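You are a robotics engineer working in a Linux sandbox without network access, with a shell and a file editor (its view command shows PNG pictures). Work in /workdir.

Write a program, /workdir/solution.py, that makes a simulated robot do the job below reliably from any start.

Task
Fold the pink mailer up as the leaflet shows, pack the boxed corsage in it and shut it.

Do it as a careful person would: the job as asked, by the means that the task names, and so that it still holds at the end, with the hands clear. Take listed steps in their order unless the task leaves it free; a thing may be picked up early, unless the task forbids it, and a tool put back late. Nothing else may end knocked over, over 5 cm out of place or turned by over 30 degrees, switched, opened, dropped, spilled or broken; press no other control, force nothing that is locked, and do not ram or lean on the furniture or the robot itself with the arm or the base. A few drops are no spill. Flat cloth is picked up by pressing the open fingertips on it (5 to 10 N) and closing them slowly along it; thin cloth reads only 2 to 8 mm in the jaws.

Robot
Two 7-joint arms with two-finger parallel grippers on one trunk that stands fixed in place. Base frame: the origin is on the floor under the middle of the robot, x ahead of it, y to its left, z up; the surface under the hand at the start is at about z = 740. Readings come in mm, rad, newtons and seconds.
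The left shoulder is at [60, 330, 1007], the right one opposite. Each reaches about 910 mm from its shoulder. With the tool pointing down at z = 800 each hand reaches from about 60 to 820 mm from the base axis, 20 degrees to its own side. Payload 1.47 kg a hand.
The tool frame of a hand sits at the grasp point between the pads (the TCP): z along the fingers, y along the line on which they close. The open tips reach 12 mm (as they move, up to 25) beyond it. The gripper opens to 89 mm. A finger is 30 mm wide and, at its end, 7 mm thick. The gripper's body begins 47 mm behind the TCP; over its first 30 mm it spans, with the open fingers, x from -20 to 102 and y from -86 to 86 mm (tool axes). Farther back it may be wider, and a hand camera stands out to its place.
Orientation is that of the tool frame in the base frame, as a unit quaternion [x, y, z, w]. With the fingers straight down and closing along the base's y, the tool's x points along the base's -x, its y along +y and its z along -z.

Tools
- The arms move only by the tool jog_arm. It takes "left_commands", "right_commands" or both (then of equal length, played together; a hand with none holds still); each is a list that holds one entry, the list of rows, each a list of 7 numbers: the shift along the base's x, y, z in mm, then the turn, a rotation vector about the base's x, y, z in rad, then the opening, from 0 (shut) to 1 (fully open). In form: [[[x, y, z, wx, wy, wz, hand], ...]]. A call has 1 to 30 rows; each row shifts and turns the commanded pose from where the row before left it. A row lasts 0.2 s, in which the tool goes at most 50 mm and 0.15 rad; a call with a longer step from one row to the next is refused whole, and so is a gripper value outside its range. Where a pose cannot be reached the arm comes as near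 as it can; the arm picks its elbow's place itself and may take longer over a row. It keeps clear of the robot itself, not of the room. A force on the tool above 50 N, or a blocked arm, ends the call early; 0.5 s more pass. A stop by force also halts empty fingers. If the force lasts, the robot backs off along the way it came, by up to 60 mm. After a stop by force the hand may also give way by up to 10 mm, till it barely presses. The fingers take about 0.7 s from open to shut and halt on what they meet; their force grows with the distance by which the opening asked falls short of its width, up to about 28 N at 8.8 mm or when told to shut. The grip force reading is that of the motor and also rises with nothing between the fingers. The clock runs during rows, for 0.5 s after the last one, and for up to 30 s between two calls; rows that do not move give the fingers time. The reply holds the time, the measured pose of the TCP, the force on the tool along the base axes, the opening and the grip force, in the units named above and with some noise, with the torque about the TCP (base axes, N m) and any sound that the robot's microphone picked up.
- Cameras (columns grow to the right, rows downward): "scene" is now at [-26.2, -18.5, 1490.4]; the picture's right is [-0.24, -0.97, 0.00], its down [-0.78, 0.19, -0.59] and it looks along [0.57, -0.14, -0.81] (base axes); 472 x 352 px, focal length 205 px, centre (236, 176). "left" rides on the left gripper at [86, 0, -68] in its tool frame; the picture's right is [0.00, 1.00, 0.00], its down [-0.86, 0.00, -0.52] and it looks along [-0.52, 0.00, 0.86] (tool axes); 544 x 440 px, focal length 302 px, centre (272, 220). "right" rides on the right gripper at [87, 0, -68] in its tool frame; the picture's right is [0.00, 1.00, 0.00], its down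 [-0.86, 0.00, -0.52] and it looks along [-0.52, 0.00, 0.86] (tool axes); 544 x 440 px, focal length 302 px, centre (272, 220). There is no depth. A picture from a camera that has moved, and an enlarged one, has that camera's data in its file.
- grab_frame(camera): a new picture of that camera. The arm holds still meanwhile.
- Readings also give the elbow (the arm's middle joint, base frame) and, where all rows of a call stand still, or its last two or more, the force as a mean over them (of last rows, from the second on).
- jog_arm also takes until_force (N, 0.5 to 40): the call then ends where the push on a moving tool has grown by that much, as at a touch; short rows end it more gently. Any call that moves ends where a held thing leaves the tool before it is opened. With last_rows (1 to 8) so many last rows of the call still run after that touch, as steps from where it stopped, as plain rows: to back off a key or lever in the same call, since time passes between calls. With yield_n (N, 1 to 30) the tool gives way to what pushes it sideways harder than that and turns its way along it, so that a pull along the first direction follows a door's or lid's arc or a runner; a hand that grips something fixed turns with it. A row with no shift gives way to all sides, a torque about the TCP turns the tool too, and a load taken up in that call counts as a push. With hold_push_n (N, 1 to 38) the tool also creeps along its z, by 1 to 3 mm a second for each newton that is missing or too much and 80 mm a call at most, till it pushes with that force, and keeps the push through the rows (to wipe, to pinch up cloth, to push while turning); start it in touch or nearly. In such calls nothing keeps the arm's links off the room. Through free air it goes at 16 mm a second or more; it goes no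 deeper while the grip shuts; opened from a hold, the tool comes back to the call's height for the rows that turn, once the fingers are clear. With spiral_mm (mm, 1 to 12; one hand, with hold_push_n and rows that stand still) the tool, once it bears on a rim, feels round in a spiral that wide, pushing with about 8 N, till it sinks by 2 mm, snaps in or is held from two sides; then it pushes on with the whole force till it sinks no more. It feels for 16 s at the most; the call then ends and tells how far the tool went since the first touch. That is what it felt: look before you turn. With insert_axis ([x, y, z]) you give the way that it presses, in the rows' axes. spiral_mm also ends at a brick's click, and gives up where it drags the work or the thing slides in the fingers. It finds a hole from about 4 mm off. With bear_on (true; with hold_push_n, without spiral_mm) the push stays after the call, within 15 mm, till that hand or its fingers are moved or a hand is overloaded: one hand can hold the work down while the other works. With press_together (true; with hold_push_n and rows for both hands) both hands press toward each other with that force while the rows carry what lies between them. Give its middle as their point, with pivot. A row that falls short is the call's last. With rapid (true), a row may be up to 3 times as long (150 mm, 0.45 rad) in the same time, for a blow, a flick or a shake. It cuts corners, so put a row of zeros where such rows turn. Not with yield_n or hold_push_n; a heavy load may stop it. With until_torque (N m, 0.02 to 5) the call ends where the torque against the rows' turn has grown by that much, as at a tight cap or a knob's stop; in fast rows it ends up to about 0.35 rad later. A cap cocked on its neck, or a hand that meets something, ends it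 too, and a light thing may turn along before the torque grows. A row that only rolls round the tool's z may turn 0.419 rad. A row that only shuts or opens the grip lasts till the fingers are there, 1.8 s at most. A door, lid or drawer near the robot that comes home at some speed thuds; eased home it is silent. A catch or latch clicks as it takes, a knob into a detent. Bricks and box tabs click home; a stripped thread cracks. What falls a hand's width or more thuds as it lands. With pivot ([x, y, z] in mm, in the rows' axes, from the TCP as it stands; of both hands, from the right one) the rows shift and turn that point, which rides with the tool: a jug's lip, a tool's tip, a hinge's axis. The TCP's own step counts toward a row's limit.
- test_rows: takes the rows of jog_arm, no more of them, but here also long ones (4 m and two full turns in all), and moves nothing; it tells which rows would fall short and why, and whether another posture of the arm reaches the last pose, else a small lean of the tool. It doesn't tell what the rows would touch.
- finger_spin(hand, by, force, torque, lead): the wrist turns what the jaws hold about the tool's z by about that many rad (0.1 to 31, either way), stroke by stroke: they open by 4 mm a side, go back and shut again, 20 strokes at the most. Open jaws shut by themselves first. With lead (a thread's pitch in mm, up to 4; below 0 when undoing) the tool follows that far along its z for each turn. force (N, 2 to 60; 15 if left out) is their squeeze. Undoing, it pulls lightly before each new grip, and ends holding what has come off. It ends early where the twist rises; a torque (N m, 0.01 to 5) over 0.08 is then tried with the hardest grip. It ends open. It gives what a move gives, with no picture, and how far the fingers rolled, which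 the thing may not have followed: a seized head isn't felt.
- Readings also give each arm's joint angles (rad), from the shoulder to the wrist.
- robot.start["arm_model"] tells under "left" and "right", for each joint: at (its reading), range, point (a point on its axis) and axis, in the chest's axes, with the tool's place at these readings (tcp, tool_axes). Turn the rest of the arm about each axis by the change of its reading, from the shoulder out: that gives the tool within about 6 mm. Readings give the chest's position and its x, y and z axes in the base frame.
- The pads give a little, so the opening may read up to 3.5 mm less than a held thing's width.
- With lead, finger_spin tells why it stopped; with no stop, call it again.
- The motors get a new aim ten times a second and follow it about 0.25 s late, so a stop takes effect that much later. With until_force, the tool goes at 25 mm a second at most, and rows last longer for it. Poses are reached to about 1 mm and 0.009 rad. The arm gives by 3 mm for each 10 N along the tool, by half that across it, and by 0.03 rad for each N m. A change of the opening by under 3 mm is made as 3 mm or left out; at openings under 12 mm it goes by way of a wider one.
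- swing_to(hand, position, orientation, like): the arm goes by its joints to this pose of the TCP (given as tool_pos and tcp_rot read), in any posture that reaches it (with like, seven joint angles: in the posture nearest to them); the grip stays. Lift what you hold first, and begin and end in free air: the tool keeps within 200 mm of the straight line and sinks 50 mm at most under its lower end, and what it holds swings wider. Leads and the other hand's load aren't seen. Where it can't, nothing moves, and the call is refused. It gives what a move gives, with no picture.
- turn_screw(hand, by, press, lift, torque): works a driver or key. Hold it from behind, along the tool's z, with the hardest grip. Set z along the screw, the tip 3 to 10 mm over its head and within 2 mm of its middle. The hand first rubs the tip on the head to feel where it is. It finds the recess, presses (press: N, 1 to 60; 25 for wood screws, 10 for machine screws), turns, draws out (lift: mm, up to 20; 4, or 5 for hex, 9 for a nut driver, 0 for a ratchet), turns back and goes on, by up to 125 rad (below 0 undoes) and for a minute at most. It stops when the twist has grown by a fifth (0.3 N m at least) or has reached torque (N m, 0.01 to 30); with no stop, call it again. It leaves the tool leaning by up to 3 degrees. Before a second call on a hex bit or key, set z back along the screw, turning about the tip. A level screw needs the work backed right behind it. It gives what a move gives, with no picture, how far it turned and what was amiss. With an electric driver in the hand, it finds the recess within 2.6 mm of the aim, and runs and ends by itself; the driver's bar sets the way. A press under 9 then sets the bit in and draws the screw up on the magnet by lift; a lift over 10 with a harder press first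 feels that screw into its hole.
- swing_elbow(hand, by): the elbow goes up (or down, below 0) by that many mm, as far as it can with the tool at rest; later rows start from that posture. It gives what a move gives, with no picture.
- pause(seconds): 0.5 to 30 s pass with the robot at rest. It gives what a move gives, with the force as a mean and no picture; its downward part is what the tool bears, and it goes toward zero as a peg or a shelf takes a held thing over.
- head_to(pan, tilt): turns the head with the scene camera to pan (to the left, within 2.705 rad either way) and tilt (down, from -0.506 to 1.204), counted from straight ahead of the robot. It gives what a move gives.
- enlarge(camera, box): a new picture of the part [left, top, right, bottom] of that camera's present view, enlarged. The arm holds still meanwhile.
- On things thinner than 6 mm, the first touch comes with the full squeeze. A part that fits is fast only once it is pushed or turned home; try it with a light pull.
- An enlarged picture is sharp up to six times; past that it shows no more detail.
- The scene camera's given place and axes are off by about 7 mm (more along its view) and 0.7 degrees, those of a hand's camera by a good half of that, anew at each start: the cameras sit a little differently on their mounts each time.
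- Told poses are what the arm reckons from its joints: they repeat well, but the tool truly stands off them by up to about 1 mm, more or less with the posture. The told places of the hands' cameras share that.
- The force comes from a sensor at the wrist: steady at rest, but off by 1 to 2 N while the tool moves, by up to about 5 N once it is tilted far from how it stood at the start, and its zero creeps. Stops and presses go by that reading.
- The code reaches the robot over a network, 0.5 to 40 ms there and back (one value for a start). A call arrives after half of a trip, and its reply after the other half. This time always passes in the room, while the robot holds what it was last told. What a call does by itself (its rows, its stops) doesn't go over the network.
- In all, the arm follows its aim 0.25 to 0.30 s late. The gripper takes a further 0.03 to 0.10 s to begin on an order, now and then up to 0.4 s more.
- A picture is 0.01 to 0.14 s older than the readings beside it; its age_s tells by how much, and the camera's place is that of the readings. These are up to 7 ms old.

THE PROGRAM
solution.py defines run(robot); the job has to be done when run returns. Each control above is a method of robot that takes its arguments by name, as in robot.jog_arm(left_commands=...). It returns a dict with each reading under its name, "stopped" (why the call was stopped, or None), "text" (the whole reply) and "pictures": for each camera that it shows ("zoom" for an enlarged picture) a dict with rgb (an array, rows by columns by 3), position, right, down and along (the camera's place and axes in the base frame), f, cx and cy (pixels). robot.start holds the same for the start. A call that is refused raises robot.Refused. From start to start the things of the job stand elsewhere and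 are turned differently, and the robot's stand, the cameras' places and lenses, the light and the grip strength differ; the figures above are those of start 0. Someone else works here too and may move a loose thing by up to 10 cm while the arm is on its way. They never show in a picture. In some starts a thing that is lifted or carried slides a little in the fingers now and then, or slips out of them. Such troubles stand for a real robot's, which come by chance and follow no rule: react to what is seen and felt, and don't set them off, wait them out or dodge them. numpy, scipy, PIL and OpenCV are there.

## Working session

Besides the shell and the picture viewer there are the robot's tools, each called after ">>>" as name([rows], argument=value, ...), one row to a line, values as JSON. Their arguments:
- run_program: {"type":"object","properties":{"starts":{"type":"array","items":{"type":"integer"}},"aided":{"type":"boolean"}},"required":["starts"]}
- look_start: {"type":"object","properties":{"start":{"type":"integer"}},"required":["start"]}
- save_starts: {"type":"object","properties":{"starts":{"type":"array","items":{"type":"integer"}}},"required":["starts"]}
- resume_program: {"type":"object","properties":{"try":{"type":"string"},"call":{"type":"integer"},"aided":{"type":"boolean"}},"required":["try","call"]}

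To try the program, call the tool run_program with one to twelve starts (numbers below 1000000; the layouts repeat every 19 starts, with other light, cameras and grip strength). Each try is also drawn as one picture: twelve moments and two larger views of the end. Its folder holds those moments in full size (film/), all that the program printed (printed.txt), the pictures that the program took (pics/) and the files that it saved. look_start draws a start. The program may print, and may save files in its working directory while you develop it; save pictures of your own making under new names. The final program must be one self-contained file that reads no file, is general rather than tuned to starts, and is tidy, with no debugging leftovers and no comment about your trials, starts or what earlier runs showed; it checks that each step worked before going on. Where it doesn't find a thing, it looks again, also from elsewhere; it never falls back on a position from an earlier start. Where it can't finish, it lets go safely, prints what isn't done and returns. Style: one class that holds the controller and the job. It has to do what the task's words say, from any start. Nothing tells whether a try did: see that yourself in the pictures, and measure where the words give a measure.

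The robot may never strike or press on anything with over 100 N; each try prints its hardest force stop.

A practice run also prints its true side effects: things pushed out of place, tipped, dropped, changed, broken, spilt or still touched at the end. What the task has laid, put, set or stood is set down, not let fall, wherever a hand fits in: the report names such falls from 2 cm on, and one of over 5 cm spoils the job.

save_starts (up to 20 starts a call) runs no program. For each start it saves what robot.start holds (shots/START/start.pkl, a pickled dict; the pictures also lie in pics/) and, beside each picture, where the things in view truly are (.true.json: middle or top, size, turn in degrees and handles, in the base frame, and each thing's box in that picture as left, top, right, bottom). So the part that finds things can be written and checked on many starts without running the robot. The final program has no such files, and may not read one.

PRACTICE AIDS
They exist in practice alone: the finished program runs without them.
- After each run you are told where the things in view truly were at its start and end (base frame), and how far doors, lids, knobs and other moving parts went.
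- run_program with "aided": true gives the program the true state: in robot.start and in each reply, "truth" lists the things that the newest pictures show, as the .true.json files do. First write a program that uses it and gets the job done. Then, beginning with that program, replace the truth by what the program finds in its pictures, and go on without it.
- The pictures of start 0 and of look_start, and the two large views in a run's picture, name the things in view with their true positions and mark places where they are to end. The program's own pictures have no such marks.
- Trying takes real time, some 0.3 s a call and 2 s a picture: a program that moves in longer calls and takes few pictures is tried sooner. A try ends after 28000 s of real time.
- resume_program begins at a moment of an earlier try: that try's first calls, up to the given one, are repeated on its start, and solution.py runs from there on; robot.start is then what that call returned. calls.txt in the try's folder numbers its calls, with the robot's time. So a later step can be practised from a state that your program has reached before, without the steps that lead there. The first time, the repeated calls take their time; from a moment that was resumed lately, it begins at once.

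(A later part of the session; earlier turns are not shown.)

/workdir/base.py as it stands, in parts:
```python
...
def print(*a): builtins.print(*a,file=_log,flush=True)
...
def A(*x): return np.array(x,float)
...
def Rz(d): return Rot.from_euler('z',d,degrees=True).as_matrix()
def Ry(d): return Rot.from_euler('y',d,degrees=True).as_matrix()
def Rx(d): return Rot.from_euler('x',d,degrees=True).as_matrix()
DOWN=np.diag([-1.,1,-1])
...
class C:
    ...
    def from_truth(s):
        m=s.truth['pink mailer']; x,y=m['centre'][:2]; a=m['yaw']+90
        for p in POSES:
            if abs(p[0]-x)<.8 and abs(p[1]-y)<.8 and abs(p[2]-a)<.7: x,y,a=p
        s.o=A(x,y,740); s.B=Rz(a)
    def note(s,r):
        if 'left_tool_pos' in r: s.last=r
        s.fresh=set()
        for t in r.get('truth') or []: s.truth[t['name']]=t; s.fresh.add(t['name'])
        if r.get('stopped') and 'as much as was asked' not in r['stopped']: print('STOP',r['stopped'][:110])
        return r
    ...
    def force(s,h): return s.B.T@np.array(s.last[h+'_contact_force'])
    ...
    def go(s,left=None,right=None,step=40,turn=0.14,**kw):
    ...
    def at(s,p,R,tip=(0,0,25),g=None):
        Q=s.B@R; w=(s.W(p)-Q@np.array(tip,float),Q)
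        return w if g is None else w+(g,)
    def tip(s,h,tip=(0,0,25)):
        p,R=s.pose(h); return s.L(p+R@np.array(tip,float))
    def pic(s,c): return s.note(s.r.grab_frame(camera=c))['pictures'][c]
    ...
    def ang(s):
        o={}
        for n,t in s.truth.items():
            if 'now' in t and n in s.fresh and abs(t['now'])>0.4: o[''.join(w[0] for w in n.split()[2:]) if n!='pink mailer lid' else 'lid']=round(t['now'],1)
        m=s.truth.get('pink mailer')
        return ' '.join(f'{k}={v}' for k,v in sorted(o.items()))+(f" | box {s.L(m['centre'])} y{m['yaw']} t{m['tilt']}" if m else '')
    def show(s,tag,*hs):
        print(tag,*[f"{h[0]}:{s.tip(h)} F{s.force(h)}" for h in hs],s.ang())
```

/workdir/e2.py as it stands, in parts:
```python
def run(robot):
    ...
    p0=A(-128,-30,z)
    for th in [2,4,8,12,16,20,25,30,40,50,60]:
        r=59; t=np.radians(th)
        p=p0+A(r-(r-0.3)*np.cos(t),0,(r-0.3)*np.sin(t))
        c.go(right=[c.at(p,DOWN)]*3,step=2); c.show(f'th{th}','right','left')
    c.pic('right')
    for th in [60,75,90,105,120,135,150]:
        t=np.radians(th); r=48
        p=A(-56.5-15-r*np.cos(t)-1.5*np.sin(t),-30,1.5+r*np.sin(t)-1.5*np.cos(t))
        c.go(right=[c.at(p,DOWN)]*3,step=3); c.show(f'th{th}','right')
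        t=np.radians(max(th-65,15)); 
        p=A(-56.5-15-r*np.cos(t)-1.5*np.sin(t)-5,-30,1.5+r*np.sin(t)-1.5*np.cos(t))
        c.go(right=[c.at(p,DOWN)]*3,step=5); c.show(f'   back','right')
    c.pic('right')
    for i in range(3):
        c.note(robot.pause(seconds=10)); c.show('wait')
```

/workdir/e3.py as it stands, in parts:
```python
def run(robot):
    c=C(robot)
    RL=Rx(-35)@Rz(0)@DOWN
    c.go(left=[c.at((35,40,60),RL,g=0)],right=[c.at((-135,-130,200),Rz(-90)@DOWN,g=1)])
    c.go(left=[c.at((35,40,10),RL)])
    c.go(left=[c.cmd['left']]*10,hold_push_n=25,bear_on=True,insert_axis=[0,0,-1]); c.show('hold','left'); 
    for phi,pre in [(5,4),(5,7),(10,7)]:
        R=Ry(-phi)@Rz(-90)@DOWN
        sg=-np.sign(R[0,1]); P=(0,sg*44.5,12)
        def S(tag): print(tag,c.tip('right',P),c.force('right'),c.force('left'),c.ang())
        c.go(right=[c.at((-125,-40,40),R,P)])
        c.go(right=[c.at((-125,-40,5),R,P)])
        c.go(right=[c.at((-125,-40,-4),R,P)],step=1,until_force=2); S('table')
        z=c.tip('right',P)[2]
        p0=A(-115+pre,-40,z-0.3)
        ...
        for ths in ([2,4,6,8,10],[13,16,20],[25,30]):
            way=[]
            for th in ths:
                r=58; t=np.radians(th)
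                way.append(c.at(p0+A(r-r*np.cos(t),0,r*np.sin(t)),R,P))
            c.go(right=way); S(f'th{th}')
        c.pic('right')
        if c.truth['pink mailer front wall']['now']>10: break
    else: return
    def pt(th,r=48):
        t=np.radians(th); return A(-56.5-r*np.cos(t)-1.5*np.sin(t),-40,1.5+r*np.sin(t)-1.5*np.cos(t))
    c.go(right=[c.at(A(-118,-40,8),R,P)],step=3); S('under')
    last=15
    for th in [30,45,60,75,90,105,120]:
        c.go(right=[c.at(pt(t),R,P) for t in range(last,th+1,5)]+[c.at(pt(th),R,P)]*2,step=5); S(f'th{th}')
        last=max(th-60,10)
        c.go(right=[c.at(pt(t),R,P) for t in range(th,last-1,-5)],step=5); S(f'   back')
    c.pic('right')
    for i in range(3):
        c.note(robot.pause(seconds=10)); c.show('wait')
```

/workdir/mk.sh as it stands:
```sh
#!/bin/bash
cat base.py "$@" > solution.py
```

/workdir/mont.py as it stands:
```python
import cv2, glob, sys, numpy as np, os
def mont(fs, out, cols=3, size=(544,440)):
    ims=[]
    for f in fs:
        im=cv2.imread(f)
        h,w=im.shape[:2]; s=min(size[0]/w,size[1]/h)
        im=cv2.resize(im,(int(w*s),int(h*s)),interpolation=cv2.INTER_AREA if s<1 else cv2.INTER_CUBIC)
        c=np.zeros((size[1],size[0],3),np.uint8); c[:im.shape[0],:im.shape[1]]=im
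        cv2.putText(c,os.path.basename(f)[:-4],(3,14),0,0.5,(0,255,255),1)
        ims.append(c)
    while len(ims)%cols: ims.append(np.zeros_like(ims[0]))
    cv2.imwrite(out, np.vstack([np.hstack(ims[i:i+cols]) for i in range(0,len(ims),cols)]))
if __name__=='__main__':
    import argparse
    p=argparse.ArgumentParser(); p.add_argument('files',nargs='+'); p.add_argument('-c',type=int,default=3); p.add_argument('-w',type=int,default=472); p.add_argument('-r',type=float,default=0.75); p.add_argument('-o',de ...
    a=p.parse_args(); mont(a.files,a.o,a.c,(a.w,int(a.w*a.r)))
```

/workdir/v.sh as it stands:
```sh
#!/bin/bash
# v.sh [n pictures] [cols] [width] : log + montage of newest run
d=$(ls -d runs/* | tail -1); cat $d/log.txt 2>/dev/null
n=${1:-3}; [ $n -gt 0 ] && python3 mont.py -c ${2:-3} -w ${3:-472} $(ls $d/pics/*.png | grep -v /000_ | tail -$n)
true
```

```bash
cd /workdir && ./v.sh 3
```

```text
hold l:[34.8 38.9  3.6] F[-6.4  4.3 24.2]  | box [ 0.3 -0.3  1. ] y-88.0 t0
table [-125.7  -40.6    0.3] [ 0.2  0.1 -0.1] [-5.9  4.  23.8]  | box [ 0.3 -0.3  1. ] y-88.0 t0
pre [-113.9  -40.2    0.3] [-4.5 -1.7  1.9] [-5.3  3.4 23.2]  | box [ 0.3 -0.3  1. ] y-87.0 t0
th10 [-109.8  -40.1   10.3] [ 0.   0.2 -0.2] [-5.1  3.7 25.5]  | box [ 1.3 -0.4  1. ] y-87.0 t0
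th20 [-107.7  -39.6   20.3] [ 0.1  0.3 -0.1] [-5.   3.7 25.1]  | box [ 1.3 -0.4  1. ] y-87.0 t0
th30 [-103.3  -40.2   29. ] [0.3 0.3 0.2] [-5.1  3.5 25.2]  | box [ 1.3 -0.4  1. ] y-87.0 t0
table [-125.3  -40.5    0.4] [ 0.2  0.1 -0.1] [-4.9  3.4 25.1]  | box [ 1.3 -0.4  1. ] y-87.0 t0
OFF right [-4.1  0.1 -0.4] 0.01 []
pre [-112.2  -40.     0.1] [-6.1 -0.3  1.9] [-4.   2.7 24.4]  | box [ 2.3 -0.4  1. ] y-87.0 t0
OFF right [-3.5 -0.6 -2.9] 0.008 []
th10 [-110.7  -40.6    7.6] [-4.  -0.6 -2. ] [-3.6  2.4 24. ] fw=7.5 | box [ 2.2 -1.4  1. ] y-87.0 t0
th20 [-104.6  -40.1   20.1] [0.2 0.1 0. ] [-3.3  2.2 24.1]  | box [ 3.2 -1.4  1. ] y-87.0 t0
th30 [-100.2  -40.1   29.5] [ 0.1  0.2 -0.2] [-3.3  2.2 24.3]  | box [ 3.2 -1.4  1. ] y-87.0 t0
table [-125.5  -40.2    0.7] [0.2 0.1 0.1] [-3.7  2.7 24.3]  | box [ 3.2 -1.4  1. ] y-87.0 t0
pre [-111.   -39.9    0.6] [-4.8 -1.1  4.1] [-3.6  2.7 23.9]  | box [ 3.2 -1.4  1. ] y-87.0 t0
OFF right [-2.1 -0.6 -3.5] 0.011 []
th10 [-109.4  -40.7    7.3] [-3.2  0.2 -1.7] [-3.   1.9 23.8] fw=6.4 | box [ 3.2 -1.4  1. ] y-86.0 t0
th20 [-104.4  -40.1   20.2] [0.2 0.3 0.1] [-2.9  2.  23.8]  | box [ 3.2 -1.4  1. ] y-86.0 t0
th30 [-100.5  -39.8   28.7] [ 0.4  0.1 -0.3] [-3.   2.  23.9]  | box [ 3.2 -1.4  1. ] y-86.0 t0
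```

```bash
cd /workdir && python3 - <<'EOF'
s=open('e3.py').read()
a=s.index("    for phi,pre"); b=s.index("    else: return")
s=s[:a]+'''    for phi,pre in [(3,10),(3,15)]:
        R=Ry(-phi)@Rz(-90)@DOWN
        sg=-np.sign(R[0,1]); P=(0,sg*44.5,12)
        def S(tag): print(tag,c.tip('right',P),c.force('right'),c.force('left'),c.ang())
        c.go(right=[c.at((-125,-30,40),R,P)])
        c.go(right=[c.at((-125,-30,5),R,P)])
        c.go(right=[c.at((-125,-30,-4),R,P)],step=1,until_force=2); S('table')
        z=c.tip('right',P)[2]
        p0=A(-113,-30,z)
        c.go(right=[c.at(p0,R,P)],step=2); S('pre')
        way=[c.at(p0,R,P)]*6
        for th in range(1,36,2):
            r=58; t=np.radians(th)
            way.append(c.at(p0+A(r-r*np.cos(t),0,r*np.sin(t)),R,P))
        c.go(right=way,hold_push_n=pre,insert_axis=list(c.B[:,0])); S(f'th{th}'); print(c.last['text'][:400])
        c.pic('right')
        if c.truth['pink mailer front wall']['now']>4: break
'''+s[b:]
s=s.replace("-40,1.5+r","-30,1.5+r").replace("c.go(right=[c.at(A(-118,-40,8),R,P)],step=3); S('under')","c.go(right=[c.at(A(-125,-30,20),R,P),c.at(A(-122,-30,2),R,P)],step=5); S('under')").replace("last=15","last=5")
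open('e3.py','w').write(s)
EOF
./mk.sh e3.py
```

```text
(no output)
```

>>> run_program(starts=[4], aided=true)

```text
start 4: the program ran to its end; ended at 96 s after 28 calls; force stops 0; side effects: mailer is still touched; picture: runs/011_start4/film.png
truly, at the start (base frame, mm): pink mailer middle [467.0, 86.0, 741.0], turned -88.0 degrees; boxed corsage middle [622.0, -156.0, 757.0], turned -15.0 degrees; pink mailer inside top [471.0, 87.0, 743.0], turned -88.0 degrees; pink mailer left front ear middle [377.0, 197.0, 741.0], turned to -0.0 degrees (shut 90.0, open 0.0); pink mailer right inner wall middle [475.0, -102.0, 741.0], turned to 0.0 degrees (shut 90.0, open 0.0); pink mailer left wall top middle [460.0, 242.0, 741.0], turned to 0.0 degrees (shut 90.0, open 0.0); pink mailer left outer wall middle [461.0, 209.0, 741.0], turned to -0.0 degrees (shut 90.0, open 0.0); pink mailer right wall top middle [473.0, -69.0, 741.0], turned to 0.0 degrees (shut 90.0, open 0.0); pink mailer left inner wall middle [459.0, 274.0, 741.0], turned to 0.0 degrees (shut 90.0, open 0.0); pink mailer right outer wall middle [472.0, -37.0, 741.0], turned to -0.0 degrees (shut 90.0, open 0.0); pink mailer right front ear middle [387.0, -32.0, 741.0], turned to -0.0 degrees (shut 90.0, open 0.0); pink mailer left back ear middle [546.0, 205.0, 741.0], turned to 0.0 degrees (shut 90.0, open 0.0); pink mailer front wall middle [381.0, 83.0, 741.0], turned to 0.0 degrees (shut 90.0, open 0.0); pink mailer right back ear middle [556.0, -25.0, 741.0], turned to 0.0 degrees (shut 90.0, open 0.0); pink mailer back wall middle [553.0, 90.0, 741.0], turned to -0.0 degrees (shut 90.0, open 0.0); pink mailer left lid wing middle [633.0, 197.0, 741.0], turned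 to 0.0 degrees (shut 90.0, open 0.0)
truly, at the end (base frame, mm): pink mailer middle [473.0, 86.0, 741.0], turned -86.0 degrees; boxed corsage middle [622.0, -156.0, 757.0], turned -15.0 degrees; pink mailer inside top [477.0, 86.0, 743.0], turned -86.0 degrees; pink mailer front wall middle [388.0, 80.0, 744.0], turned to 5.2 degrees (shut 90.0, open 0.0); pink mailer back wall middle [559.0, 91.0, 741.0], turned to 0.0 degrees (shut 90.0, open 0.0); pink mailer left outer wall middle [465.0, 208.0, 742.0], turned to 0.1 degrees (shut 90.0, open 0.0); pink mailer left back ear middle [550.0, 206.0, 742.0], turned to 0.1 degrees (shut 90.0, open 0.0); pink mailer right front ear middle [396.0, -34.0, 744.0], turned to -0.0 degrees (shut 90.0, open 0.0); pink mailer left wall top middle [463.0, 241.0, 742.0], turned to -0.0 degrees (shut 90.0, open 0.0); pink mailer right outer wall middle [481.0, -37.0, 742.0], turned to 0.1 degrees (shut 90.0, open 0.0); pink mailer left front ear middle [382.0, 195.0, 744.0], turned to 0.0 degrees (shut 90.0, open 0.0); pink mailer left inner wall middle [461.0, 273.0, 742.0], turned to -0.0 degrees (shut 90.0, open 0.0); pink mailer right wall top middle [483.0, -70.0, 742.0], turned to -0.0 degrees (shut 90.0, open 0.0); pink mailer left lid wing middle [638.0, 200.0, 742.0], turned to 0.0 degrees (shut 90.0, open 0.0); pink mailer lid middle [643.0, 96.0, 742.0], turned to -0.0 degrees (shut 90.0, open 0.0); pink mailer right back ear middle [565.0, -24.0, 742.0], turned to 0.0 degrees (shut 90.0, open 0.0)
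truly, parts that move: pink mailer left front ear turns from 90 (shut) to 0 (open) degrees: -0 at the start, -0 to -0 on the way, 0 at the end; pink mailer right inner wall turns from 90 (shut) to 0 (open) degrees: 0 at the start, 0 to 0 on the way, -0 at the end; pink mailer left wall top turns from 90 (shut) to 0 (open) degrees: 0 at the start, 0 to 0 on the way, -0 at the end; pink mailer left outer wall turns from 90 (shut) to 0 (open) degrees: -0 at the start, -0 to 0.1 on the way, 0.1 at the end; pink mailer right wall top turns from 90 (shut) to 0 (open) degrees: 0 at the start, 0 to 0 on the way, -0 at the end; pink mailer left inner wall turns from 90 (shut) to 0 (open) degrees: 0 at the start, 0 to 0 on the way, -0 at the end; pink mailer right outer wall turns from 90 (shut) to 0 (open) degrees: -0 at the start, -0 to 0.2 on the way, 0.1 at the end; pink mailer right front ear turns from 90 (shut) to 0 (open) degrees: -0 at the start, -0 to -0 on the way, -0 at the end
```

```bash
cd /workdir && ./v.sh 3
```

```text
hold l:[35.2 39.1  3.6] F[-6.6  4.1 24.3]  | box [ 0.3 -0.3  1. ] y-88.0 t0
table [-126.   -31.2   -0. ] [-0.1  0.2 -0.1] [-6.2  3.8 23.9]  | box [ 0.3 -0.3  1. ] y-88.0 t0
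pre [-114.4  -29.3   -0.1] [-2.6  0.3  0.6] [-5.9  3.5 23.7]  | box [ 0.3 -0.3  1. ] y-88.0 t0
th35 [-90.5 -30.2  33.2] [0.1 0.3 0.3] [-0.9  2.2 25.3] fw=5.4 | box [ 6.3 -0.6  1. ] y-86.0 t0
clock: 18.0
left_tool_pos: [504.3, 141.7, 763.8]
left_tcp_rot: [-0.02, 0.952, -0.304, 0.014]
left_contact_force: [-1.0, 2.2, 25.3]
left_still pressing with: 25
left_wrist_torque: [-0.11, 0.13, 0.03]
left_opening: 0.0
left_grip_force: 15.2
left_joint angles: [2.187, -0.899, -2.061, 2.335, -0.475, 0.321, -2.731]
left_elbow: [239.0, 502.8, 1170.0]
right_tool_pos: [421.4, 54.2, 787.5]
right_tcp_rot: [
under [-122.3  -29.9    2.3] [0.2 0.4 0.3] [-0.8  2.1 25.3] fw=5.4 | box [ 6.3 -0.6  1. ] y-86.0 t0
th30 [-99.3 -29.8  24.1] [-0.1  0.1  0. ] [-0.5  2.1 25.1] fw=6.7 | box [ 6.3 -0.6  1. ] y-86.0 t0
   back [-104.5  -30.1    8.7] [0.3 0.4 0.7] [-0.6  2.1 25.3] fw=5.7 | box [ 6.3 -0.6  1. ] y-86.0 t0
th45 [-92.  -29.8  34.8] [ 0.1 -0.  -0.2] [-0.5  1.9 25.1] fw=5.6 | box [ 6.3 -0.6  1. ] y-86.0 t0
   back [-104.7  -30.     8.6] [ 0.7 -0.1  0.8] [-0.5  1.9 25.1] fw=5.4 | box [ 6.3 -0.6  1. ] y-86.0 t0
th60 [-82.4 -30.8  42.8] [ 0.   0.2 -0.2] [-0.4  2.  25.1] fw=5.4 | box [ 6.3 -0.6  1. ] y-86.0 t0
   back [-104.3  -30.6    8.3] [-0.  -0.1  0.1] [-0.4  2.  25.3] fw=5.1 | box [ 6.3 -0.6  1. ] y-86.0 t0
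th75 [-71.4 -30.   48. ] [-0.1  0.  -0.4] [-0.3  1.9 25. ] fw=5.1 | box [ 6.3 -0.6  1. ] y-86.0 t0
   back [-103.6  -30.7   12.7] [ 0.2 -0.   0.1] [-0.3  1.9 24.9] fw=5.1 | box [ 6.3 -0.6  1. ] y-86.0 t0
th90 [-58.4 -29.8  49.2] [-0.1  0.  -0.3] [-0.2  1.9 24.9] fw=5.1 | box [ 6.3 -0.6  1. ] y-86.0 t0
   back [-99.3 -30.5  24.5] [ 0.2 -0.  -0.1] [-0.2  1.8 25.2] fw=5.1 | box [ 6.3 -0.6  1. ] y-86.0 t0
th105 [-45.6 -29.8  48.2] [0.1 0.2 0. ] [-0.1  1.8 24.9] fw=5.2 | box [ 6.3 -0.6  1. ] y-86.0 t0
   back [-92.4 -30.   34.6] [ 0.2  0.2 -0.2] [-0.1  1.7 24.9] fw=5.2 | box [ 6.3 -0.6  1. ] y-86.0 t0
th120 [-34.1 -30.   44.2] [0.2 0.5 0.1] [-0.1  1.8 25. ] fw=5.2 | box [ 6.3 -0.6  1. ] y-86.0 t0
   back [-82.7 -30.5  42.4] [ 0.4  0.3 -0.2] [-0.   1.8 24.9] fw=5.2 | box [ 6.3 -0.6  1. ] y-86.0 t0
wait fw=5.2 | box [ 6.3 -0.6  1. ] y-86.0 t0
wait fw=5.2 | box [ 6.3 -0.6  1. ] y-86.0 t0
wait fw=5.2 | box [ 6.3 -0.6  1. ] y-86.0 t0
```

```bash
cd /workdir && cat > e3.py <<'EOF'
def run(robot):
    c=C(robot)
    RL=Rx(-35)@Rz(0)@DOWN
    c.go(left=[c.at((35,40,60),RL,g=0)],right=[c.at((-135,-130,200),Rz(-90)@DOWN,g=1)])
    c.go(left=[c.at((35,30,10),RL)])
    c.go(left=[c.cmd['left']]*10,hold_push_n=35,bear_on=True,insert_axis=[0,0,-1]); c.show('hold','left'); 
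    def S(tag): print(tag,c.tip('right',P),c.force('right'),c.force('left'),c.ang())
    for phi,pre in [(3,7),(3,10)]:
        R=Ry(-phi)@Rz(-90)@DOWN
        sg=-np.sign(R[0,1]); P=(0,sg*44.5,12)
        c.go(right=[c.at((-125,-30,40),R,P)])
        c.go(right=[c.at((-125,-30,5),R,P)])
        c.go(right=[c.at((-125,-30,-4),R,P)],step=1,until_force=2); S('table')
        z=c.tip('right',P)[2]
        c.from_truth()
        p0=A(-115+pre,-30,z)
        way=[c.at(p0-A(pre+2,0,0),R,P),c.at(p0-A(pre/2,0,0),R,P),c.at(p0,R,P),c.at(p0,R,P)]
        for th in range(10,46,10):
            r=58; t=np.radians(th)
            way.append(c.at(p0+A(r-r*np.cos(t),0,r*np.sin(t)),R,P))
        c.go(right=way); S(f'th{th}')
        c.pic('right')
        if c.truth['pink mailer front wall']['now']>4: break
    else: return
    c.from_truth()
    def pt(th,r=45):
        t=np.radians(th); return A(-56.5-r*np.cos(t)-1.5*np.sin(t),-30,1.5+r*np.sin(t)-1.5*np.cos(t))
    c.go(right=[c.at(A(-125,-30,30),R,P)],step=10); S('off')
    R=Ry(-15)@Rz(-90)@DOWN
    c.go(right=[c.at(A(-125,-30,2.5),R,P),c.at(A(-108,-30,2.5),R,P)],step=5); S('under')
    c.go(right=[c.at(pt(10,42),R,P)],step=5); S('under')
    last=15
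    for th in [30,45,60,75,90]:
        c.go(right=[c.at(pt(t),R,P) for t in range(last,th+1,5)]+[c.at(pt(th),R,P)]*2,step=5); S(f'th{th}')
        last=max(th-70,5)
        c.go(right=[c.at(pt(t),R,P) for t in range(th,last-1,-5)],step=5); S(f'   back')
    c.pic('right')
    R=DOWN;P=(15*np.sign(R[0,0]),0,24.5)
    c.go(right=[c.at(A(-135,-30,20),R,P,g=0)]*4)
    last=25
    for th in [90,105,120,135,150,165]:
        c.go(right=[c.at(pt(t),R,P) for t in range(last,th+1,5)]+[c.at(pt(th),R,P)]*2,step=5); S(f'th{th}')
        last=max(th-90,5)
        c.go(right=[c.at(pt(t),R,P) for t in range(th,last-1,-5)],step=5); S(f'   back')
    c.pic('right')
    for i in range(2):
        c.note(robot.pause(seconds=10)); c.show('wait')
EOF
./mk.sh e3.py
```

```text
(no output)
```

>>> run_program(starts=[4], aided=true)

```text
start 4: the program ran to its end; ended at 134 s after 43 calls; force stops 1, the hardest at 50 N; side effects: mailer front is still touched; mailer right side is still touched; picture: runs/012_start4/film.png
truly, at the start (base frame, mm): pink mailer middle [467.0, 86.0, 741.0], turned -88.0 degrees; boxed corsage middle [622.0, -156.0, 757.0], turned -15.0 degrees; pink mailer inside top [471.0, 87.0, 743.0], turned -88.0 degrees; pink mailer left front ear middle [377.0, 197.0, 741.0], turned to -0.0 degrees (shut 90.0, open 0.0); pink mailer right inner wall middle [475.0, -102.0, 741.0], turned to 0.0 degrees (shut 90.0, open 0.0); pink mailer left wall top middle [460.0, 242.0, 741.0], turned to 0.0 degrees (shut 90.0, open 0.0); pink mailer left outer wall middle [461.0, 209.0, 741.0], turned to -0.0 degrees (shut 90.0, open 0.0); pink mailer right wall top middle [473.0, -69.0, 741.0], turned to 0.0 degrees (shut 90.0, open 0.0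); pink mailer left inner wall middle [459.0, 274.0, 741.0], turned to 0.0 degrees (shut 90.0, open 0.0); pink mailer right outer wall middle [472.0, -37.0, 741.0], turned to -0.0 degrees (shut 90.0, open 0.0); pink mailer right front ear middle [387.0, -32.0, 741.0], turned to -0.0 degrees (shut 90.0, open 0.0); pink mailer left back ear middle [546.0, 205.0, 741.0], turned to 0.0 degrees (shut 90.0, open 0.0); pink mailer front wall middle [381.0, 83.0, 741.0], turned to 0.0 degrees (shut 90.0, open 0.0); pink mailer right back ear middle [556.0, -25.0, 741.0], turned to 0.0 degrees (shut 90.0, open 0.0); pink mailer back wall middle [553.0, 90.0, 741.0], turned to -0.0 degrees (shut 90.0, open 0.0); pink mailer left lid wing middle [633.0, 197.0, 741.0], turned to 0.0 degrees (shut 90.0, open 0.0)
truly, at the end (base frame, mm): pink mailer middle [372.0, 111.0, 754.0], turned -3.0 degrees; boxed corsage middle [622.0, -156.0, 757.0], turned -15.0 degrees; pink mailer inside top [372.0, 115.0, 755.0], turned -3.0 degrees; pink mailer front wall middle [370.0, 55.0, 792.0], turned to 81.5 degrees (shut 90.0, open 0.0); pink mailer right outer wall middle [495.0, 104.0, 750.0], turned to 1.2 degrees (shut 90.0, open 0.0); pink mailer right wall top middle [528.0, 102.0, 750.0], turned to 1.1 degrees (shut 90.0, open 0.0); pink mailer right inner wall middle [560.0, 101.0, 751.0], turned to 1.2 degrees (shut 90.0, open 0.0); pink mailer right back ear middle [491.0, 188.0, 742.0], turned to 2.0 degrees (shut 90.0, open 0.0); pink mailer right front ear middle [485.0, 49.0, 787.0], turned to 1.1 degrees (shut 90.0, open 0.0); pink mailer left front ear middle [256.0, 61.0, 795.0], turned to 0.0 degrees (shut 90.0, open 0.0); pink mailer back wall middle [377.0, 196.0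, 745.0], turned to 7.4 degrees (shut 90.0, open 0.0); pink mailer right lid wing middle [485.0, 275.0, 742.0], turned to 2.1 degrees (shut 90.0, open 0.0); pink mailer left outer wall middle [249.0, 117.0, 759.0], turned to -0.0 degrees (shut 90.0, open 0.0); pink mailer left wall top middle [217.0, 119.0, 760.0], turned to 0.0 degrees (shut 90.0, open 0.0); pink mailer lid middle [381.0, 280.0, 745.0], turned to 1.0 degrees (shut 90.0, open 0.0); pink mailer left back ear middle [262.0, 201.0, 750.0], turned to 0.5 degrees (shut 90.0, open 0.0)
truly, parts that move: pink mailer left front ear turns from 90 (shut) to 0 (open) degrees: -0 at the start, -0 to -0 on the way, 0 at the end; pink mailer right inner wall turns from 90 (shut) to 0 (open) degrees: 0 at the start, 0 to 2.1 on the way, 1.2 at the end; pink mailer left wall top turns from 90 (shut) to 0 (open) degrees: 0 at the start, -0.1 to 0 on the way, 0 at the end; pink mailer left outer wall turns from 90 (shut) to 0 (open) degrees: -0 at the start, -0 to 0.2 on the way, -0 at the end; pink mailer right wall top turns from 90 (shut) to 0 (open) degrees: 0 at the start, -0.2 to 8.2 on the way, 1.1 at the end; pink mailer left inner wall turns from 90 (shut) to 0 (open) degrees: 0 at the start, 0 to 0 on the way, -0 at the end; pink mailer right outer wall turns from 90 (shut) to 0 (open) degrees: -0 at the start, -0.5 to 2.6 on the way, 1.2 at the end; pink mailer right front ear turns from 90 (shut) to 0 (open) degrees: -0 at the start, -0 to 1.1 on the way, 1.1 at the end
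```

```bash
cd /workdir && ./v.sh 3
```

```text
hold l:[35.3 29.1  3.5] F[-10.3   7.1  35.8]  | box [ 0.3 -0.3  1. ] y-88.0 t0
table [-126.   -31.3    0.2] [0.2 0.2 0.2] [-9.8  6.5 35.3]  | box [ 1.3 -0.4  1. ] y-88.0 t0
th40 [-94.1 -29.9  37. ] [-0.1  0.2  0.1] [-9.3  6.1 35. ]  | box [0. 0. 1.] y-88.0 t0
table [-125.2  -30.4    0.3] [ 0.2  0.1 -0.1] [-8.5  5.9 34.6]  | box [0. 0. 1.] y-88.0 t0
OFF right [-6.   0.  -1.4] 0.018 []
th40 [-97.6 -30.3  36.7] [-9.1 -3.   2. ] [-3.4  3.9 33.7] fw=38.5 | box [ 4.  -1.1  1. ] y-87.0 t0
off [-124.8  -29.6   30.2] [-0.1  0.1  0.1] [-4.1  4.2 34.1] fw=13.8 | box [0. 0. 1.] y-87.0 t0
under [-110.7  -29.5    1.9] [-4.2 -0.9  0.8] [-3.9  4.  34. ] fw=13.7 | box [0. 0. 1.] y-87.0 t0
OFF right [-8.5 -0.5 -1.8] 0.02 []
under [-107.   -30.7    6.1] [-13.4  -3.1   2.8] [-2.1  4.4 34.9] fw=17.9 | box [ 2.  -0.1  1. ] y-87.0 t0
th30 [-99.8 -30.8  20.9] [-6.  -1.1  0.1] [-1.6  4.2 35.2] fw=34.3 | box [ 2.  -0.1  1. ] y-87.0 t0
OFF right [-5.2  0.3 -0.4] 0.01 []
   back [-106.8  -29.7    3.7] [-8.  -1.6  2.3] [-1.4  3.9 34.9] fw=17.2 | box [ 2.  -0.1  1. ] y-87.0 t0
th45 [-91.4 -29.8  29.2] [-2.7 -0.1 -2.5] [-1.4  4.  35.1] fw=46.5 | box [ 2.  -0.1  1. ] y-87.0 t0
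   back [-103.1  -29.1    4.1] [-3.   0.4  0.8] [-1.9  4.1 35.5] fw=23.6 | box [ 2.  -0.1  1. ] y-87.0 t0
th60 [-80.3 -29.7  38.8] [-2.6  0.  -2.6] [-1.3  3.8 35. ] fw=60.3 | box [ 2.  -0.1  1. ] y-86.0 t0
   back [-100.9  -29.5    3.9] [0.  0.1 0.1] [-1.1  3.6 34.8] fw=28.6 | box [ 2.  -0.1  1. ] y-86.0 t0
th75 [-69.9 -29.6  43.5] [-2.7 -0.5 -2. ] [-1.1  3.7 34.8] fw=71.3 | box [ 2.  -0.1  1. ] y-86.0 t0
   back [-101.5  -30.     3.5] [ 0.4  0.3 -0.4] [-1.1  3.5 34.8] fw=34.8 | box [ 2.  -0.1  1. ] y-86.0 t0
th90 [-59.  -29.7  46.4] [-3.5 -0.2 -0.2] [-0.8  3.5 34.7] fw=84.6 | box [ 2.  -0.1  1. ] y-86.0 t0
   back [-99.  -29.2  14.5] [ 0.1 -0.  -0.1] [-0.8  3.4 34.8] fw=42.0 | box [ 2.  -0.1  1. ] y-86.0 t0
STOP stopped in row 5 (left hand): the force on the tool passed its limit at 50 N (the readings are from after the 
OFF right [-8.4 -2.6 -6.9] 0.051 []
th90 [-67.3 -33.   39.2] [ -7.6 -10.2  -1.6] [ 5.3  6.2 10.2] bw=4.7 fw=85.4 lbe=0.6 lid=2.4 rbe=2.5 riw=1.1 rlw=2.8 row=0.5 rwt=1.2 | box [-104.9   23.5   16. ] y-1.0 t8
OFF right [ 3.2  4.1 13.2] 0.021 []
   back [-97.8 -26.3  17.2] [  0.7 -10.1  25. ] [-1.1  0.7  4. ] fw=91.0 lbe=0.6 rbe=1.2 rlw=1.3 | box [-137.7   29.2    1. ] y3.0 t0
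OFF right [-11.2   5.   -4.2] 0.063 []
th105 [-57.9 -24.1  40.8] [-8.5 -1.5 -1.7] [6.8 1.6 7.4] bw=-0.7 fw=89.5 lbe=0.5 rbe=1.2 riw=2.1 rlw=1.3 row=-0.5 rwt=8.2 | box [-106.6   29.6   29. ] y7.0 t10
OFF right [3.3 5.2 5.7] 0.021 []
   back [-96.3 -24.9  17.7] [ 5.3 -1.4  6.2] [-2.5 -0.2  4.8] fw=90.2 lbe=0.5 rbe=1.3 rlw=1.4 | box [-136.6   31.2    1. ] y3.0 t0
OFF right [-9.8  6.  -3.4] 0.058 []
th120 [-45.4 -23.1  37.5] [-8.1 -0.6 -1.8] [6.5 1.1 7.3] fw=90.1 lbe=0.5 rbe=1.4 riw=1.6 rlw=1.4 row=2.6 rwt=6.8 | box [-94.5  31.   27. ] y7.0 t10
OFF right [4.1 5.1 4.6] 0.026 []
   back [-91.3 -25.1  27.7] [6.9 0.2 1.3] [-2.6  0.2  4.5] fw=90.2 lbe=0.5 rbe=2.1 rlw=1.4 row=2.6 rwt=2.7 | box [-134.6   31.1   14. ] y3.0 t6
OFF right [-10.4   7.    0. ] 0.055 []
th135 [-35.8 -21.9  34.4] [-10.4  -1.3   3.3] [6.1 1.  7.1] fw=90.3 lbe=0.5 rbe=1.6 riw=1.5 rlw=1.4 row=2.6 rwt=6.1 | box [-85.5  31.5  22. ] y7.0 t9
OFF right [1.2 4.3 1.2] 0.017 []
   back [-87.8 -25.8  33.6] [ 5.7  0.3 -1.1] [-2.2  0.2  4.8] bw=-0.5 fw=90.5 lbe=0.5 rbe=1.4 rfe=0.6 riw=1.9 rlw=1.4 row=2.1 rwt=4.2 | box [-132.6   31.    21. ] y3.0 t8
OFF right [-8.3  7.9  0.4] 0.05 []
th150 [-26.2 -21.1  25.7] [-6.6  0.3  2.3] [3.8 0.5 5.1] fw=90.3 lbe=0.5 rbe=2.2 rfe=0.5 riw=1.3 rlw=1.4 row=2.6 rwt=2.3 | box [-74.4  32.9  12. ] y7.0 t5
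OFF right [ 2.8  3.6 -0.5] 0.013 []
   back [-77.1 -26.7  39.3] [ 9.7  1.2 -4.5] [-4.9 -0.4 11.1] bw=2.1 fw=85.4 lbe=0.5 lid=1.8 rbe=1.5 rfe=1.1 riw=1.8 rlw=2.9 rwt=2.3 | box [-114.5   32.    18. ] y-2.0 t7
OFF right [-6.   8.3  4.6] 0.045 []
th165 [-18.9 -20.9  19.3] [-6.9 -1.3  9.8] [2.7 0.6 3.4] fw=90.3 lbe=0.5 rbe=1.3 rfe=1.0 riw=1.3 rlw=1.4 rwt=1.3 | box [-62.3  33.3   1. ] y6.0 t0
OFF right [ 4.8  3.4 -1.7] 0.012 []
   back [-64.4 -27.1  43. ] [13.6  3.2 -7.7] [-8.2 -1.1 16.9] bw=7.6 fw=81.1 lbe=0.5 lid=1.0 rbe=1.9 rfe=1.1 riw=1.2 rlw=2.0 row=1.1 rwt=1.1 | box [-96.5  31.1  14. ] y-3.0 t9
wait bw=7.5 fw=81.4 lbe=0.5 lid=1.0 rbe=2.0 rfe=1.1 riw=1.2 rlw=2.1 row=1.2 rwt=1.1 | box [-97.5  31.1  14. ] y-3.0 t9
wait bw=7.4 fw=81.5 lbe=0.5 lid=1.0 rbe=2.0 rfe=1.1 riw=1.2 rlw=2.1 row=1.2 rwt=1.1 | box [-98.5  31.2  14. ] y-3.0 t9
```

```bash
cd /workdir
tail -22 runs/012_start4/calls.txt | head -10
cat > e4.py <<'EOF'
def run(robot):
    c=C(robot)
    c.pic('right'); c.from_truth()
    def S(tag): print(tag,c.tip('right',P),c.force('right'),c.force('left'),c.ang())
    def pt(th,r=45,v=-55):
        t=np.radians(th); return A(-56.5-r*np.cos(t)-1.5*np.sin(t),v,1.5+r*np.sin(t)-1.5*np.cos(t))
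    p,R=c.cmd['right']
    c.go(right=[(p+A(-30,0,0),R),(p+A(-30,-50,90),R)])
    R=Rx(15)@DOWN;P=(15*np.sign(R[0,0]),0,24.5)
    c.go(right=[c.at(A(-135,-70,90),R,P,g=0),c.at(A(-125,-55,20),R,P,g=0)])
    last=25
    for th in [90,90,105,120,120,135,150,165,178]:
        c.go(right=[c.at(pt(t),R,P) for t in range(last,th+1,5)]+[c.at(pt(th),R,P)]*2,step=5); S(f'th{th}')
        if th==120: c.note(robot.pause(seconds=20 if last!=25 else 1)); S('   held')
        last=26 if th==120 else 25
        c.go(right=[c.at(pt(t),R,P) for t in range(th,last-1,-10)],step=10); S(f'   back')
    c.pic('right')
    for i in range(2):
        c.note(robot.pause(seconds=10)); c.show('wait')
EOF
./mk.sh e4.py
```

```text
22 37.9 s jog_arm
23 41.9 s jog_arm
24 45.6 s jog_arm
25 50.1 s jog_arm
26 53.6 s jog_arm
27 53.6 s grab_frame
28 55.0 s jog_arm
29 60.6 s jog_arm
30 64.7 s jog_arm
31 69.9 s jog_arm
```

>>> resume_program(try="012_start4", call=26, aided=true)

```text
start 4: the program ran to its end; ended at 176 s after 28 calls; force stops 0; side effects: mailer is still touched; picture: runs/013_start4/film.png
truly, at the start (base frame, mm): pink mailer middle [467.0, 86.0, 741.0], turned -88.0 degrees; boxed corsage middle [622.0, -156.0, 757.0], turned -15.0 degrees; pink mailer inside top [471.0, 87.0, 743.0], turned -88.0 degrees; pink mailer left front ear middle [377.0, 197.0, 741.0], turned to -0.0 degrees (shut 90.0, open 0.0); pink mailer right inner wall middle [475.0, -102.0, 741.0], turned to 0.0 degrees (shut 90.0, open 0.0); pink mailer left wall top middle [460.0, 242.0, 741.0], turned to 0.0 degrees (shut 90.0, open 0.0); pink mailer left outer wall middle [461.0, 209.0, 741.0], turned to -0.0 degrees (shut 90.0, open 0.0); pink mailer right wall top middle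 [473.0, -69.0, 741.0], turned to 0.0 degrees (shut 90.0, open 0.0); pink mailer left inner wall middle [459.0, 274.0, 741.0], turned to 0.0 degrees (shut 90.0, open 0.0); pink mailer right outer wall middle [472.0, -37.0, 741.0], turned to -0.0 degrees (shut 90.0, open 0.0); pink mailer right front ear middle [387.0, -32.0, 741.0], turned to -0.0 degrees (shut 90.0, open 0.0); pink mailer left back ear middle [546.0, 205.0, 741.0], turned to 0.0 degrees (shut 90.0, open 0.0); pink mailer front wall middle [381.0, 83.0, 741.0], turned to 0.0 degrees (shut 90.0, open 0.0); pink mailer right back ear middle [556.0, -25.0, 741.0], turned to 0.0 degrees (shut 90.0, open 0.0); pink mailer back wall middle [553.0, 90.0, 741.0], turned to -0.0 degrees (shut 90.0, open 0.0); pink mailer left lid wing middle [633.0, 197.0, 741.0], turned to 0.0 degrees (shut 90.0, open 0.0)
truly, at the end (base frame, mm): pink mailer middle [475.0, 85.0, 741.0], turned -86.0 degrees; boxed corsage middle [622.0, -156.0, 757.0], turned -15.0 degrees; pink mailer inside top [479.0, 85.0, 743.0], turned -86.0 degrees; pink mailer right front ear middle [411.0, -29.0, 770.0], turned to -38.4 degrees (shut 90.0, open 0.0); pink mailer back wall middle [561.0, 90.0, 741.0], turned to 0.0 degrees (shut 90.0, open 0.0); pink mailer front wall middle [420.0, 81.0, 771.0], turned to 92.3 degrees (shut 90.0, open 0.0); pink mailer left outer wall middle [467.0, 207.0, 742.0], turned to 0.1 degrees (shut 90.0, open 0.0); pink mailer left back ear middle [552.0, 205.0, 742.0], turned to 0.2 degrees (shut 90.0, open 0.0); pink mailer left wall top middle [465.0, 240.0, 742.0], turned to -0.0 degrees (shut 90.0, open 0.0); pink mailer left front ear middle [397.0, 189.0, 770.0], turned to -38.9 degrees (shut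 90.0, open 0.0); pink mailer right outer wall middle [483.0, -38.0, 742.0], turned to 0.1 degrees (shut 90.0, open 0.0); pink mailer lid middle [645.0, 96.0, 742.0], turned to -0.0 degrees (shut 90.0, open 0.0); pink mailer left inner wall middle [463.0, 272.0, 742.0], turned to -0.0 degrees (shut 90.0, open 0.0); pink mailer left lid wing middle [639.0, 199.0, 742.0], turned to 0.0 degrees (shut 90.0, open 0.0); pink mailer right wall top middle [485.0, -71.0, 742.0], turned to -0.0 degrees (shut 90.0, open 0.0); pink mailer right back ear middle [567.0, -24.0, 742.0], turned to 0.0 degrees (shut 90.0, open 0.0)
truly, parts that move: pink mailer left front ear turns from 90 (shut) to 0 (open) degrees: -0 at the start, -77.9 to -0 on the way, -38.9 at the end; pink mailer right inner wall turns from 90 (shut) to 0 (open) degrees: 0 at the start, 0 to 0 on the way, -0 at the end; pink mailer left wall top turns from 90 (shut) to 0 (open) degrees: 0 at the start, 0 to 0 on the way, -0 at the end; pink mailer left outer wall turns from 90 (shut) to 0 (open) degrees: -0 at the start, -0 to 0.1 on the way, 0.1 at the end; pink mailer right wall top turns from 90 (shut) to 0 (open) degrees: 0 at the start, 0 to 0 on the way, -0 at the end; pink mailer left inner wall turns from 90 (shut) to 0 (open) degrees: 0 at the start, 0 to 0 on the way, -0 at the end; pink mailer right outer wall turns from 90 (shut) to 0 (open) degrees: -0 at the start, -0 to 0.4 on the way, 0.1 at the end; pink mailer right front ear turns from 90 (shut) to 0 (open) degrees: -0 at the start, -75.5 to 0.1 on the way, -38.4 at the end
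```

```bash
cd /workdir && ./v.sh 2
```

```text
th90 [-58.8 -56.4  46.8] [-2.6 -0.2 -0.1] [-1.   2.6 34.7] fw=88.8 | box [0. 0. 1.] y-86.0 t0
   back [-96.4 -56.5  23.1] [ 0.   0.6 -0.1] [-1.1  2.6 34.8] fw=48.4 | box [0. 0. 1.] y-86.0 t0
th90 [-58.9 -56.   46.5] [-2.6  0.5 -0.4] [-1.1  2.4 34.6] fw=88.7 | box [0. 0. 1.] y-86.0 t0
   back [-96.4 -56.   23.4] [-0.1 -0.2  0.2] [-0.9  2.5 34.5] fw=48.2 | box [0. 0. 1.] y-86.0 t0
th105 [-47.5 -55.4  45.6] [-3.6 -0.2 -0.2] [-0.9  2.3 34.5] fw=102.8 | box [0. 0. 1.] y-86.0 t0
   back [-98.4 -55.3  19.5] [0.2 0.2 0. ] [-0.9  2.3 34.6] fw=53.3 | box [0. 0. 1.] y-86.0 t0
th120 [-36.  -55.7  42. ] [-3.2 -1.2  1.1] [-0.9  2.2 34.4] fw=117.9 | box [0. 0. 1.] y-86.0 t0
   held [-35.9 -55.7  41.9] [-3.  -1.2  0.9] [-0.6  2.3 34.5] fw=118.0 | box [0. 0. 1.] y-86.0 t0
   back [-95.6 -55.1  23.2] [ 0.4  0.3 -0.1] [-0.7  2.1 34.3] fw=64.2 | box [0. 0. 1.] y-86.0 t0
th120 [-35.7 -55.6  41.6] [-2.6 -1.5  1.4] [-0.7  2.1 34.4] fw=118.5 | box [0. 0. 1.] y-86.0 t0
   held [-35.3 -55.4  41.6] [-2.3 -1.3  1.1] [-0.3  1.8 34.2] fw=118.6 | box [ 1.  -0.1  1. ] y-86.0 t0
   back [-96.1 -54.7  22.7] [0.  0.2 0. ] [-0.6  2.  34.7] fw=69.9 | box [ 1.  -0.1  1. ] y-86.0 t0
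th135 [-26.2 -54.2  35.6] [-2.   0.3  2. ] [-0.2  1.6 34.2] fw=132.4 | box [ 1.  -0.1  1. ] y-86.0 t0
   back [-97.9 -54.3  19.6] [0.3 0.3 0.3] [-0.1  1.7 34.1] fw=73.5 | box [ 1.  -0.1  1. ] y-86.0 t0
th150 [-19.9 -54.4  28.6] [-7.6 -3.7  8.9] [ 0.2  1.6 33.7] fw=143.6 lfe=-18.6 rfe=-18.6 | box [ 1.  -0.1  1. ] y-86.0 t0
   back [-96.4 -53.8  23. ] [ 0.4  0.2 -0.1] [-0.2  1.6 34.2] fw=79.2 lfe=-5.3 rfe=-5.3 | box [ 1.  -0.1  1. ] y-86.0 t0
OFF right [-0.7  1.1  4.2] 0.003 []
th165 [-14.  -53.8  18.9] [-5.8 -3.2  9.3] [ 0.2  2.2 35.9] fw=158.3 lfe=-69.1 rfe=-69.1 | box [ 1.  -0.1  1. ] y-86.0 t0
   back [-97.7 -54.1  19.2] [ 0.3 -0.2  0.3] [-0.   2.4 36.2] fw=87.1 lfe=-32.5 rfe=-32.5 | box [ 1.  -0.1  1. ] y-86.0 t0
OFF right [-2.  1. 12.] 0.003 []
th178 [-13.5 -53.8  16.5] [-14.6  -6.3  25. ] [ 0.9  1.9 34.9] fw=161.1 lfe=-77.9 rfe=-75.5 | box [ 1.  -0.1  1. ] y-86.0 t0
   back [-96.9 -53.9  21.8] [ 0.2 -0.1 -0.1] [ 0.1  2.3 36.1] fw=92.3 lfe=-38.9 rfe=-38.4 | box [ 1.  -0.1  1. ] y-86.0 t0
wait fw=92.3 lfe=-38.9 rfe=-38.4 | box [ 1.  -0.1  1. ] y-86.0 t0
wait fw=92.3 lfe=-38.9 rfe=-38.4 | box [ 1.  -0.1  1. ] y-86.0 t0
```

```bash
cd /workdir
cat > e4.py <<'EOF'
def run(robot):
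    import time
    c=C(robot)
    c.pic('right'); c.from_truth()
    def S(tag): print(tag,c.tip('right',P),c.force('right'),c.force('left'),c.ang(),round(time.time()-t0),c.last['clock'])
    t0=time.time()
    def pt(th,r=45,v=-55):
        t=np.radians(th); return A(-56.5-r*np.cos(t)-1.5*np.sin(t),v,1.5+r*np.sin(t)-1.5*np.cos(t))
    p,R=c.cmd['right']
    c.go(right=[(p+A(-30,0,0),R),(p+A(-30,-50,90),R)])
    R=Rx(15)@DOWN;P=(15*np.sign(R[0,0]),0,24.5)
    c.go(right=[c.at(A(-135,-70,90),R,P,g=0),c.at(A(-125,-55,20),R,P,g=0)])
    last=25; th=132
    for hold in [0,0,0,5,10,30,60,120]:
        c.go(right=[c.at(pt(t),R,P) for t in range(last,th+1,10)]+[c.at(pt(th),R,P)],step=15); S(f'th{th}')
        while hold>0: c.note(robot.pause(seconds=min(30,hold))); hold-=30; S('   held')
        c.go(right=[c.at(pt(t),R,P) for t in range(th,last-1,-10)],step=15); S(f'   back')
    for i in range(2):
        c.note(robot.pause(seconds=30)); S('wait')
    # pushed back open
    c.go(right=[c.at(A(-100,-55,80),R,P),c.at(A(0,-55,80),R,P),c.at(A(0,-55,45),R,P)])
    P=(-15*np.sign(R[0,0]),0,24.5)
    for th in (70,50,30):
        c.go(right=[c.at(pt(t)+A(3,0,0),R,P) for t in range(100,th-1,-10)],step=15); S(f'open{th}')
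        c.go(right=[c.at(pt(t)+A(3,0,0),R,P) for t in range(th,101,10)],step=15); S(f'   back')
EOF
./mk.sh e4.py
```

```text
(no output)
```

>>> resume_program(try="012_start4", call=26, aided=true)

```text
start 4: the program ran to its end; ended at 407 s after 37 calls; force stops 0; side effects: mailer is still touched; picture: runs/014_start4/film.png
truly, at the start (base frame, mm): pink mailer middle [467.0, 86.0, 741.0], turned -88.0 degrees; boxed corsage middle [622.0, -156.0, 757.0], turned -15.0 degrees; pink mailer inside top [471.0, 87.0, 743.0], turned -88.0 degrees; pink mailer left front ear middle [377.0, 197.0, 741.0], turned to -0.0 degrees (shut 90.0, open 0.0); pink mailer right inner wall middle [475.0, -102.0, 741.0], turned to 0.0 degrees (shut 90.0, open 0.0); pink mailer left wall top middle [460.0, 242.0, 741.0], turned to 0.0 degrees (shut 90.0, open 0.0); pink mailer left outer wall middle [461.0, 209.0, 741.0], turned to -0.0 degrees (shut 90.0, open 0.0); pink mailer right wall top middle [473.0, -69.0, 741.0], turned to 0.0 degrees (shut 90.0, open 0.0); pink mailer left inner wall middle [459.0, 274.0, 741.0], turned to 0.0 degrees (shut 90.0, open 0.0); pink mailer right outer wall middle [472.0, -37.0, 741.0], turned to -0.0 degrees (shut 90.0, open 0.0); pink mailer right front ear middle [387.0, -32.0, 741.0], turned to -0.0 degrees (shut 90.0, open 0.0); pink mailer left back ear middle [546.0, 205.0, 741.0], turned to 0.0 degrees (shut 90.0, open 0.0); pink mailer front wall middle [381.0, 83.0, 741.0], turned to 0.0 degrees (shut 90.0, open 0.0); pink mailer right back ear middle [556.0, -25.0, 741.0], turned to 0.0 degrees (shut 90.0, open 0.0); pink mailer back wall middle [553.0, 90.0, 741.0], turned to -0.0 degrees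 (shut 90.0, open 0.0); pink mailer left lid wing middle [633.0, 197.0, 741.0], turned to 0.0 degrees (shut 90.0, open 0.0)
truly, at the end (base frame, mm): pink mailer middle [475.0, 84.0, 741.0], turned -86.0 degrees; boxed corsage middle [622.0, -156.0, 757.0], turned -15.0 degrees; pink mailer inside top [479.0, 84.0, 743.0], turned -86.0 degrees; pink mailer back wall middle [561.0, 90.0, 741.0], turned to 0.0 degrees (shut 90.0, open 0.0); pink mailer right front ear middle [409.0, -36.0, 763.0], turned to 0.0 degrees (shut 90.0, open 0.0); pink mailer front wall middle [400.0, 79.0, 764.0], turned to 49.9 degrees (shut 90.0, open 0.0); pink mailer left outer wall middle [467.0, 207.0, 742.0], turned to 0.1 degrees (shut 90.0, open 0.0); pink mailer left back ear middle [552.0, 205.0, 742.0], turned to 0.2 degrees (shut 90.0, open 0.0); pink mailer right outer wall middle [484.0, -39.0, 742.0], turned to 0.1 degrees (shut 90.0, open 0.0); pink mailer left wall top middle [464.0, 240.0, 742.0], turned to -0.1 degrees (shut 90.0, open 0.0); pink mailer right wall top middle [486.0, -71.0, 742.0], turned to -0.1 degrees (shut 90.0, open 0.0); pink mailer left front ear middle [393.0, 194.0, 763.0], turned to 0.0 degrees (shut 90.0, open 0.0); pink mailer lid middle [645.0, 96.0, 742.0], turned to -0.0 degrees (shut 90.0, open 0.0); pink mailer right back ear middle [568.0, -25.0, 742.0], turned to 0.0 degrees (shut 90.0, open 0.0); pink mailer right inner wall middle [488.0, -104.0, 742.0], turned to -0.0 degrees (shut 90.0, open 0.0); pink mailer left inner wall middle [462.0, 272.0, 742.0], turned to -0.0 degrees (shut 90.0, open 0.0)
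truly, parts that move: pink mailer left front ear turns from 90 (shut) to 0 (open) degrees: -0 at the start, -0 to -0 on the way, 0 at the end; pink mailer right inner wall turns from 90 (shut) to 0 (open) degrees: 0 at the start, 0 to 0 on the way, -0 at the end; pink mailer left wall top turns from 90 (shut) to 0 (open) degrees: 0 at the start, -0.1 to 0 on the way, -0.1 at the end; pink mailer left outer wall turns from 90 (shut) to 0 (open) degrees: -0 at the start, -0 to 0.1 on the way, 0.1 at the end; pink mailer right wall top turns from 90 (shut) to 0 (open) degrees: 0 at the start, -0.1 to 0 on the way, -0.1 at the end; pink mailer left inner wall turns from 90 (shut) to 0 (open) degrees: 0 at the start, 0 to 0 on the way, -0 at the end; pink mailer right outer wall turns from 90 (shut) to 0 (open) degrees: -0 at the start, -0 to 0.4 on the way, 0.1 at the end; pink mailer right front ear turns from 90 (shut) to 0 (open) degrees: -0 at the start, -0 to 0.1 on the way, 0 at the end
```

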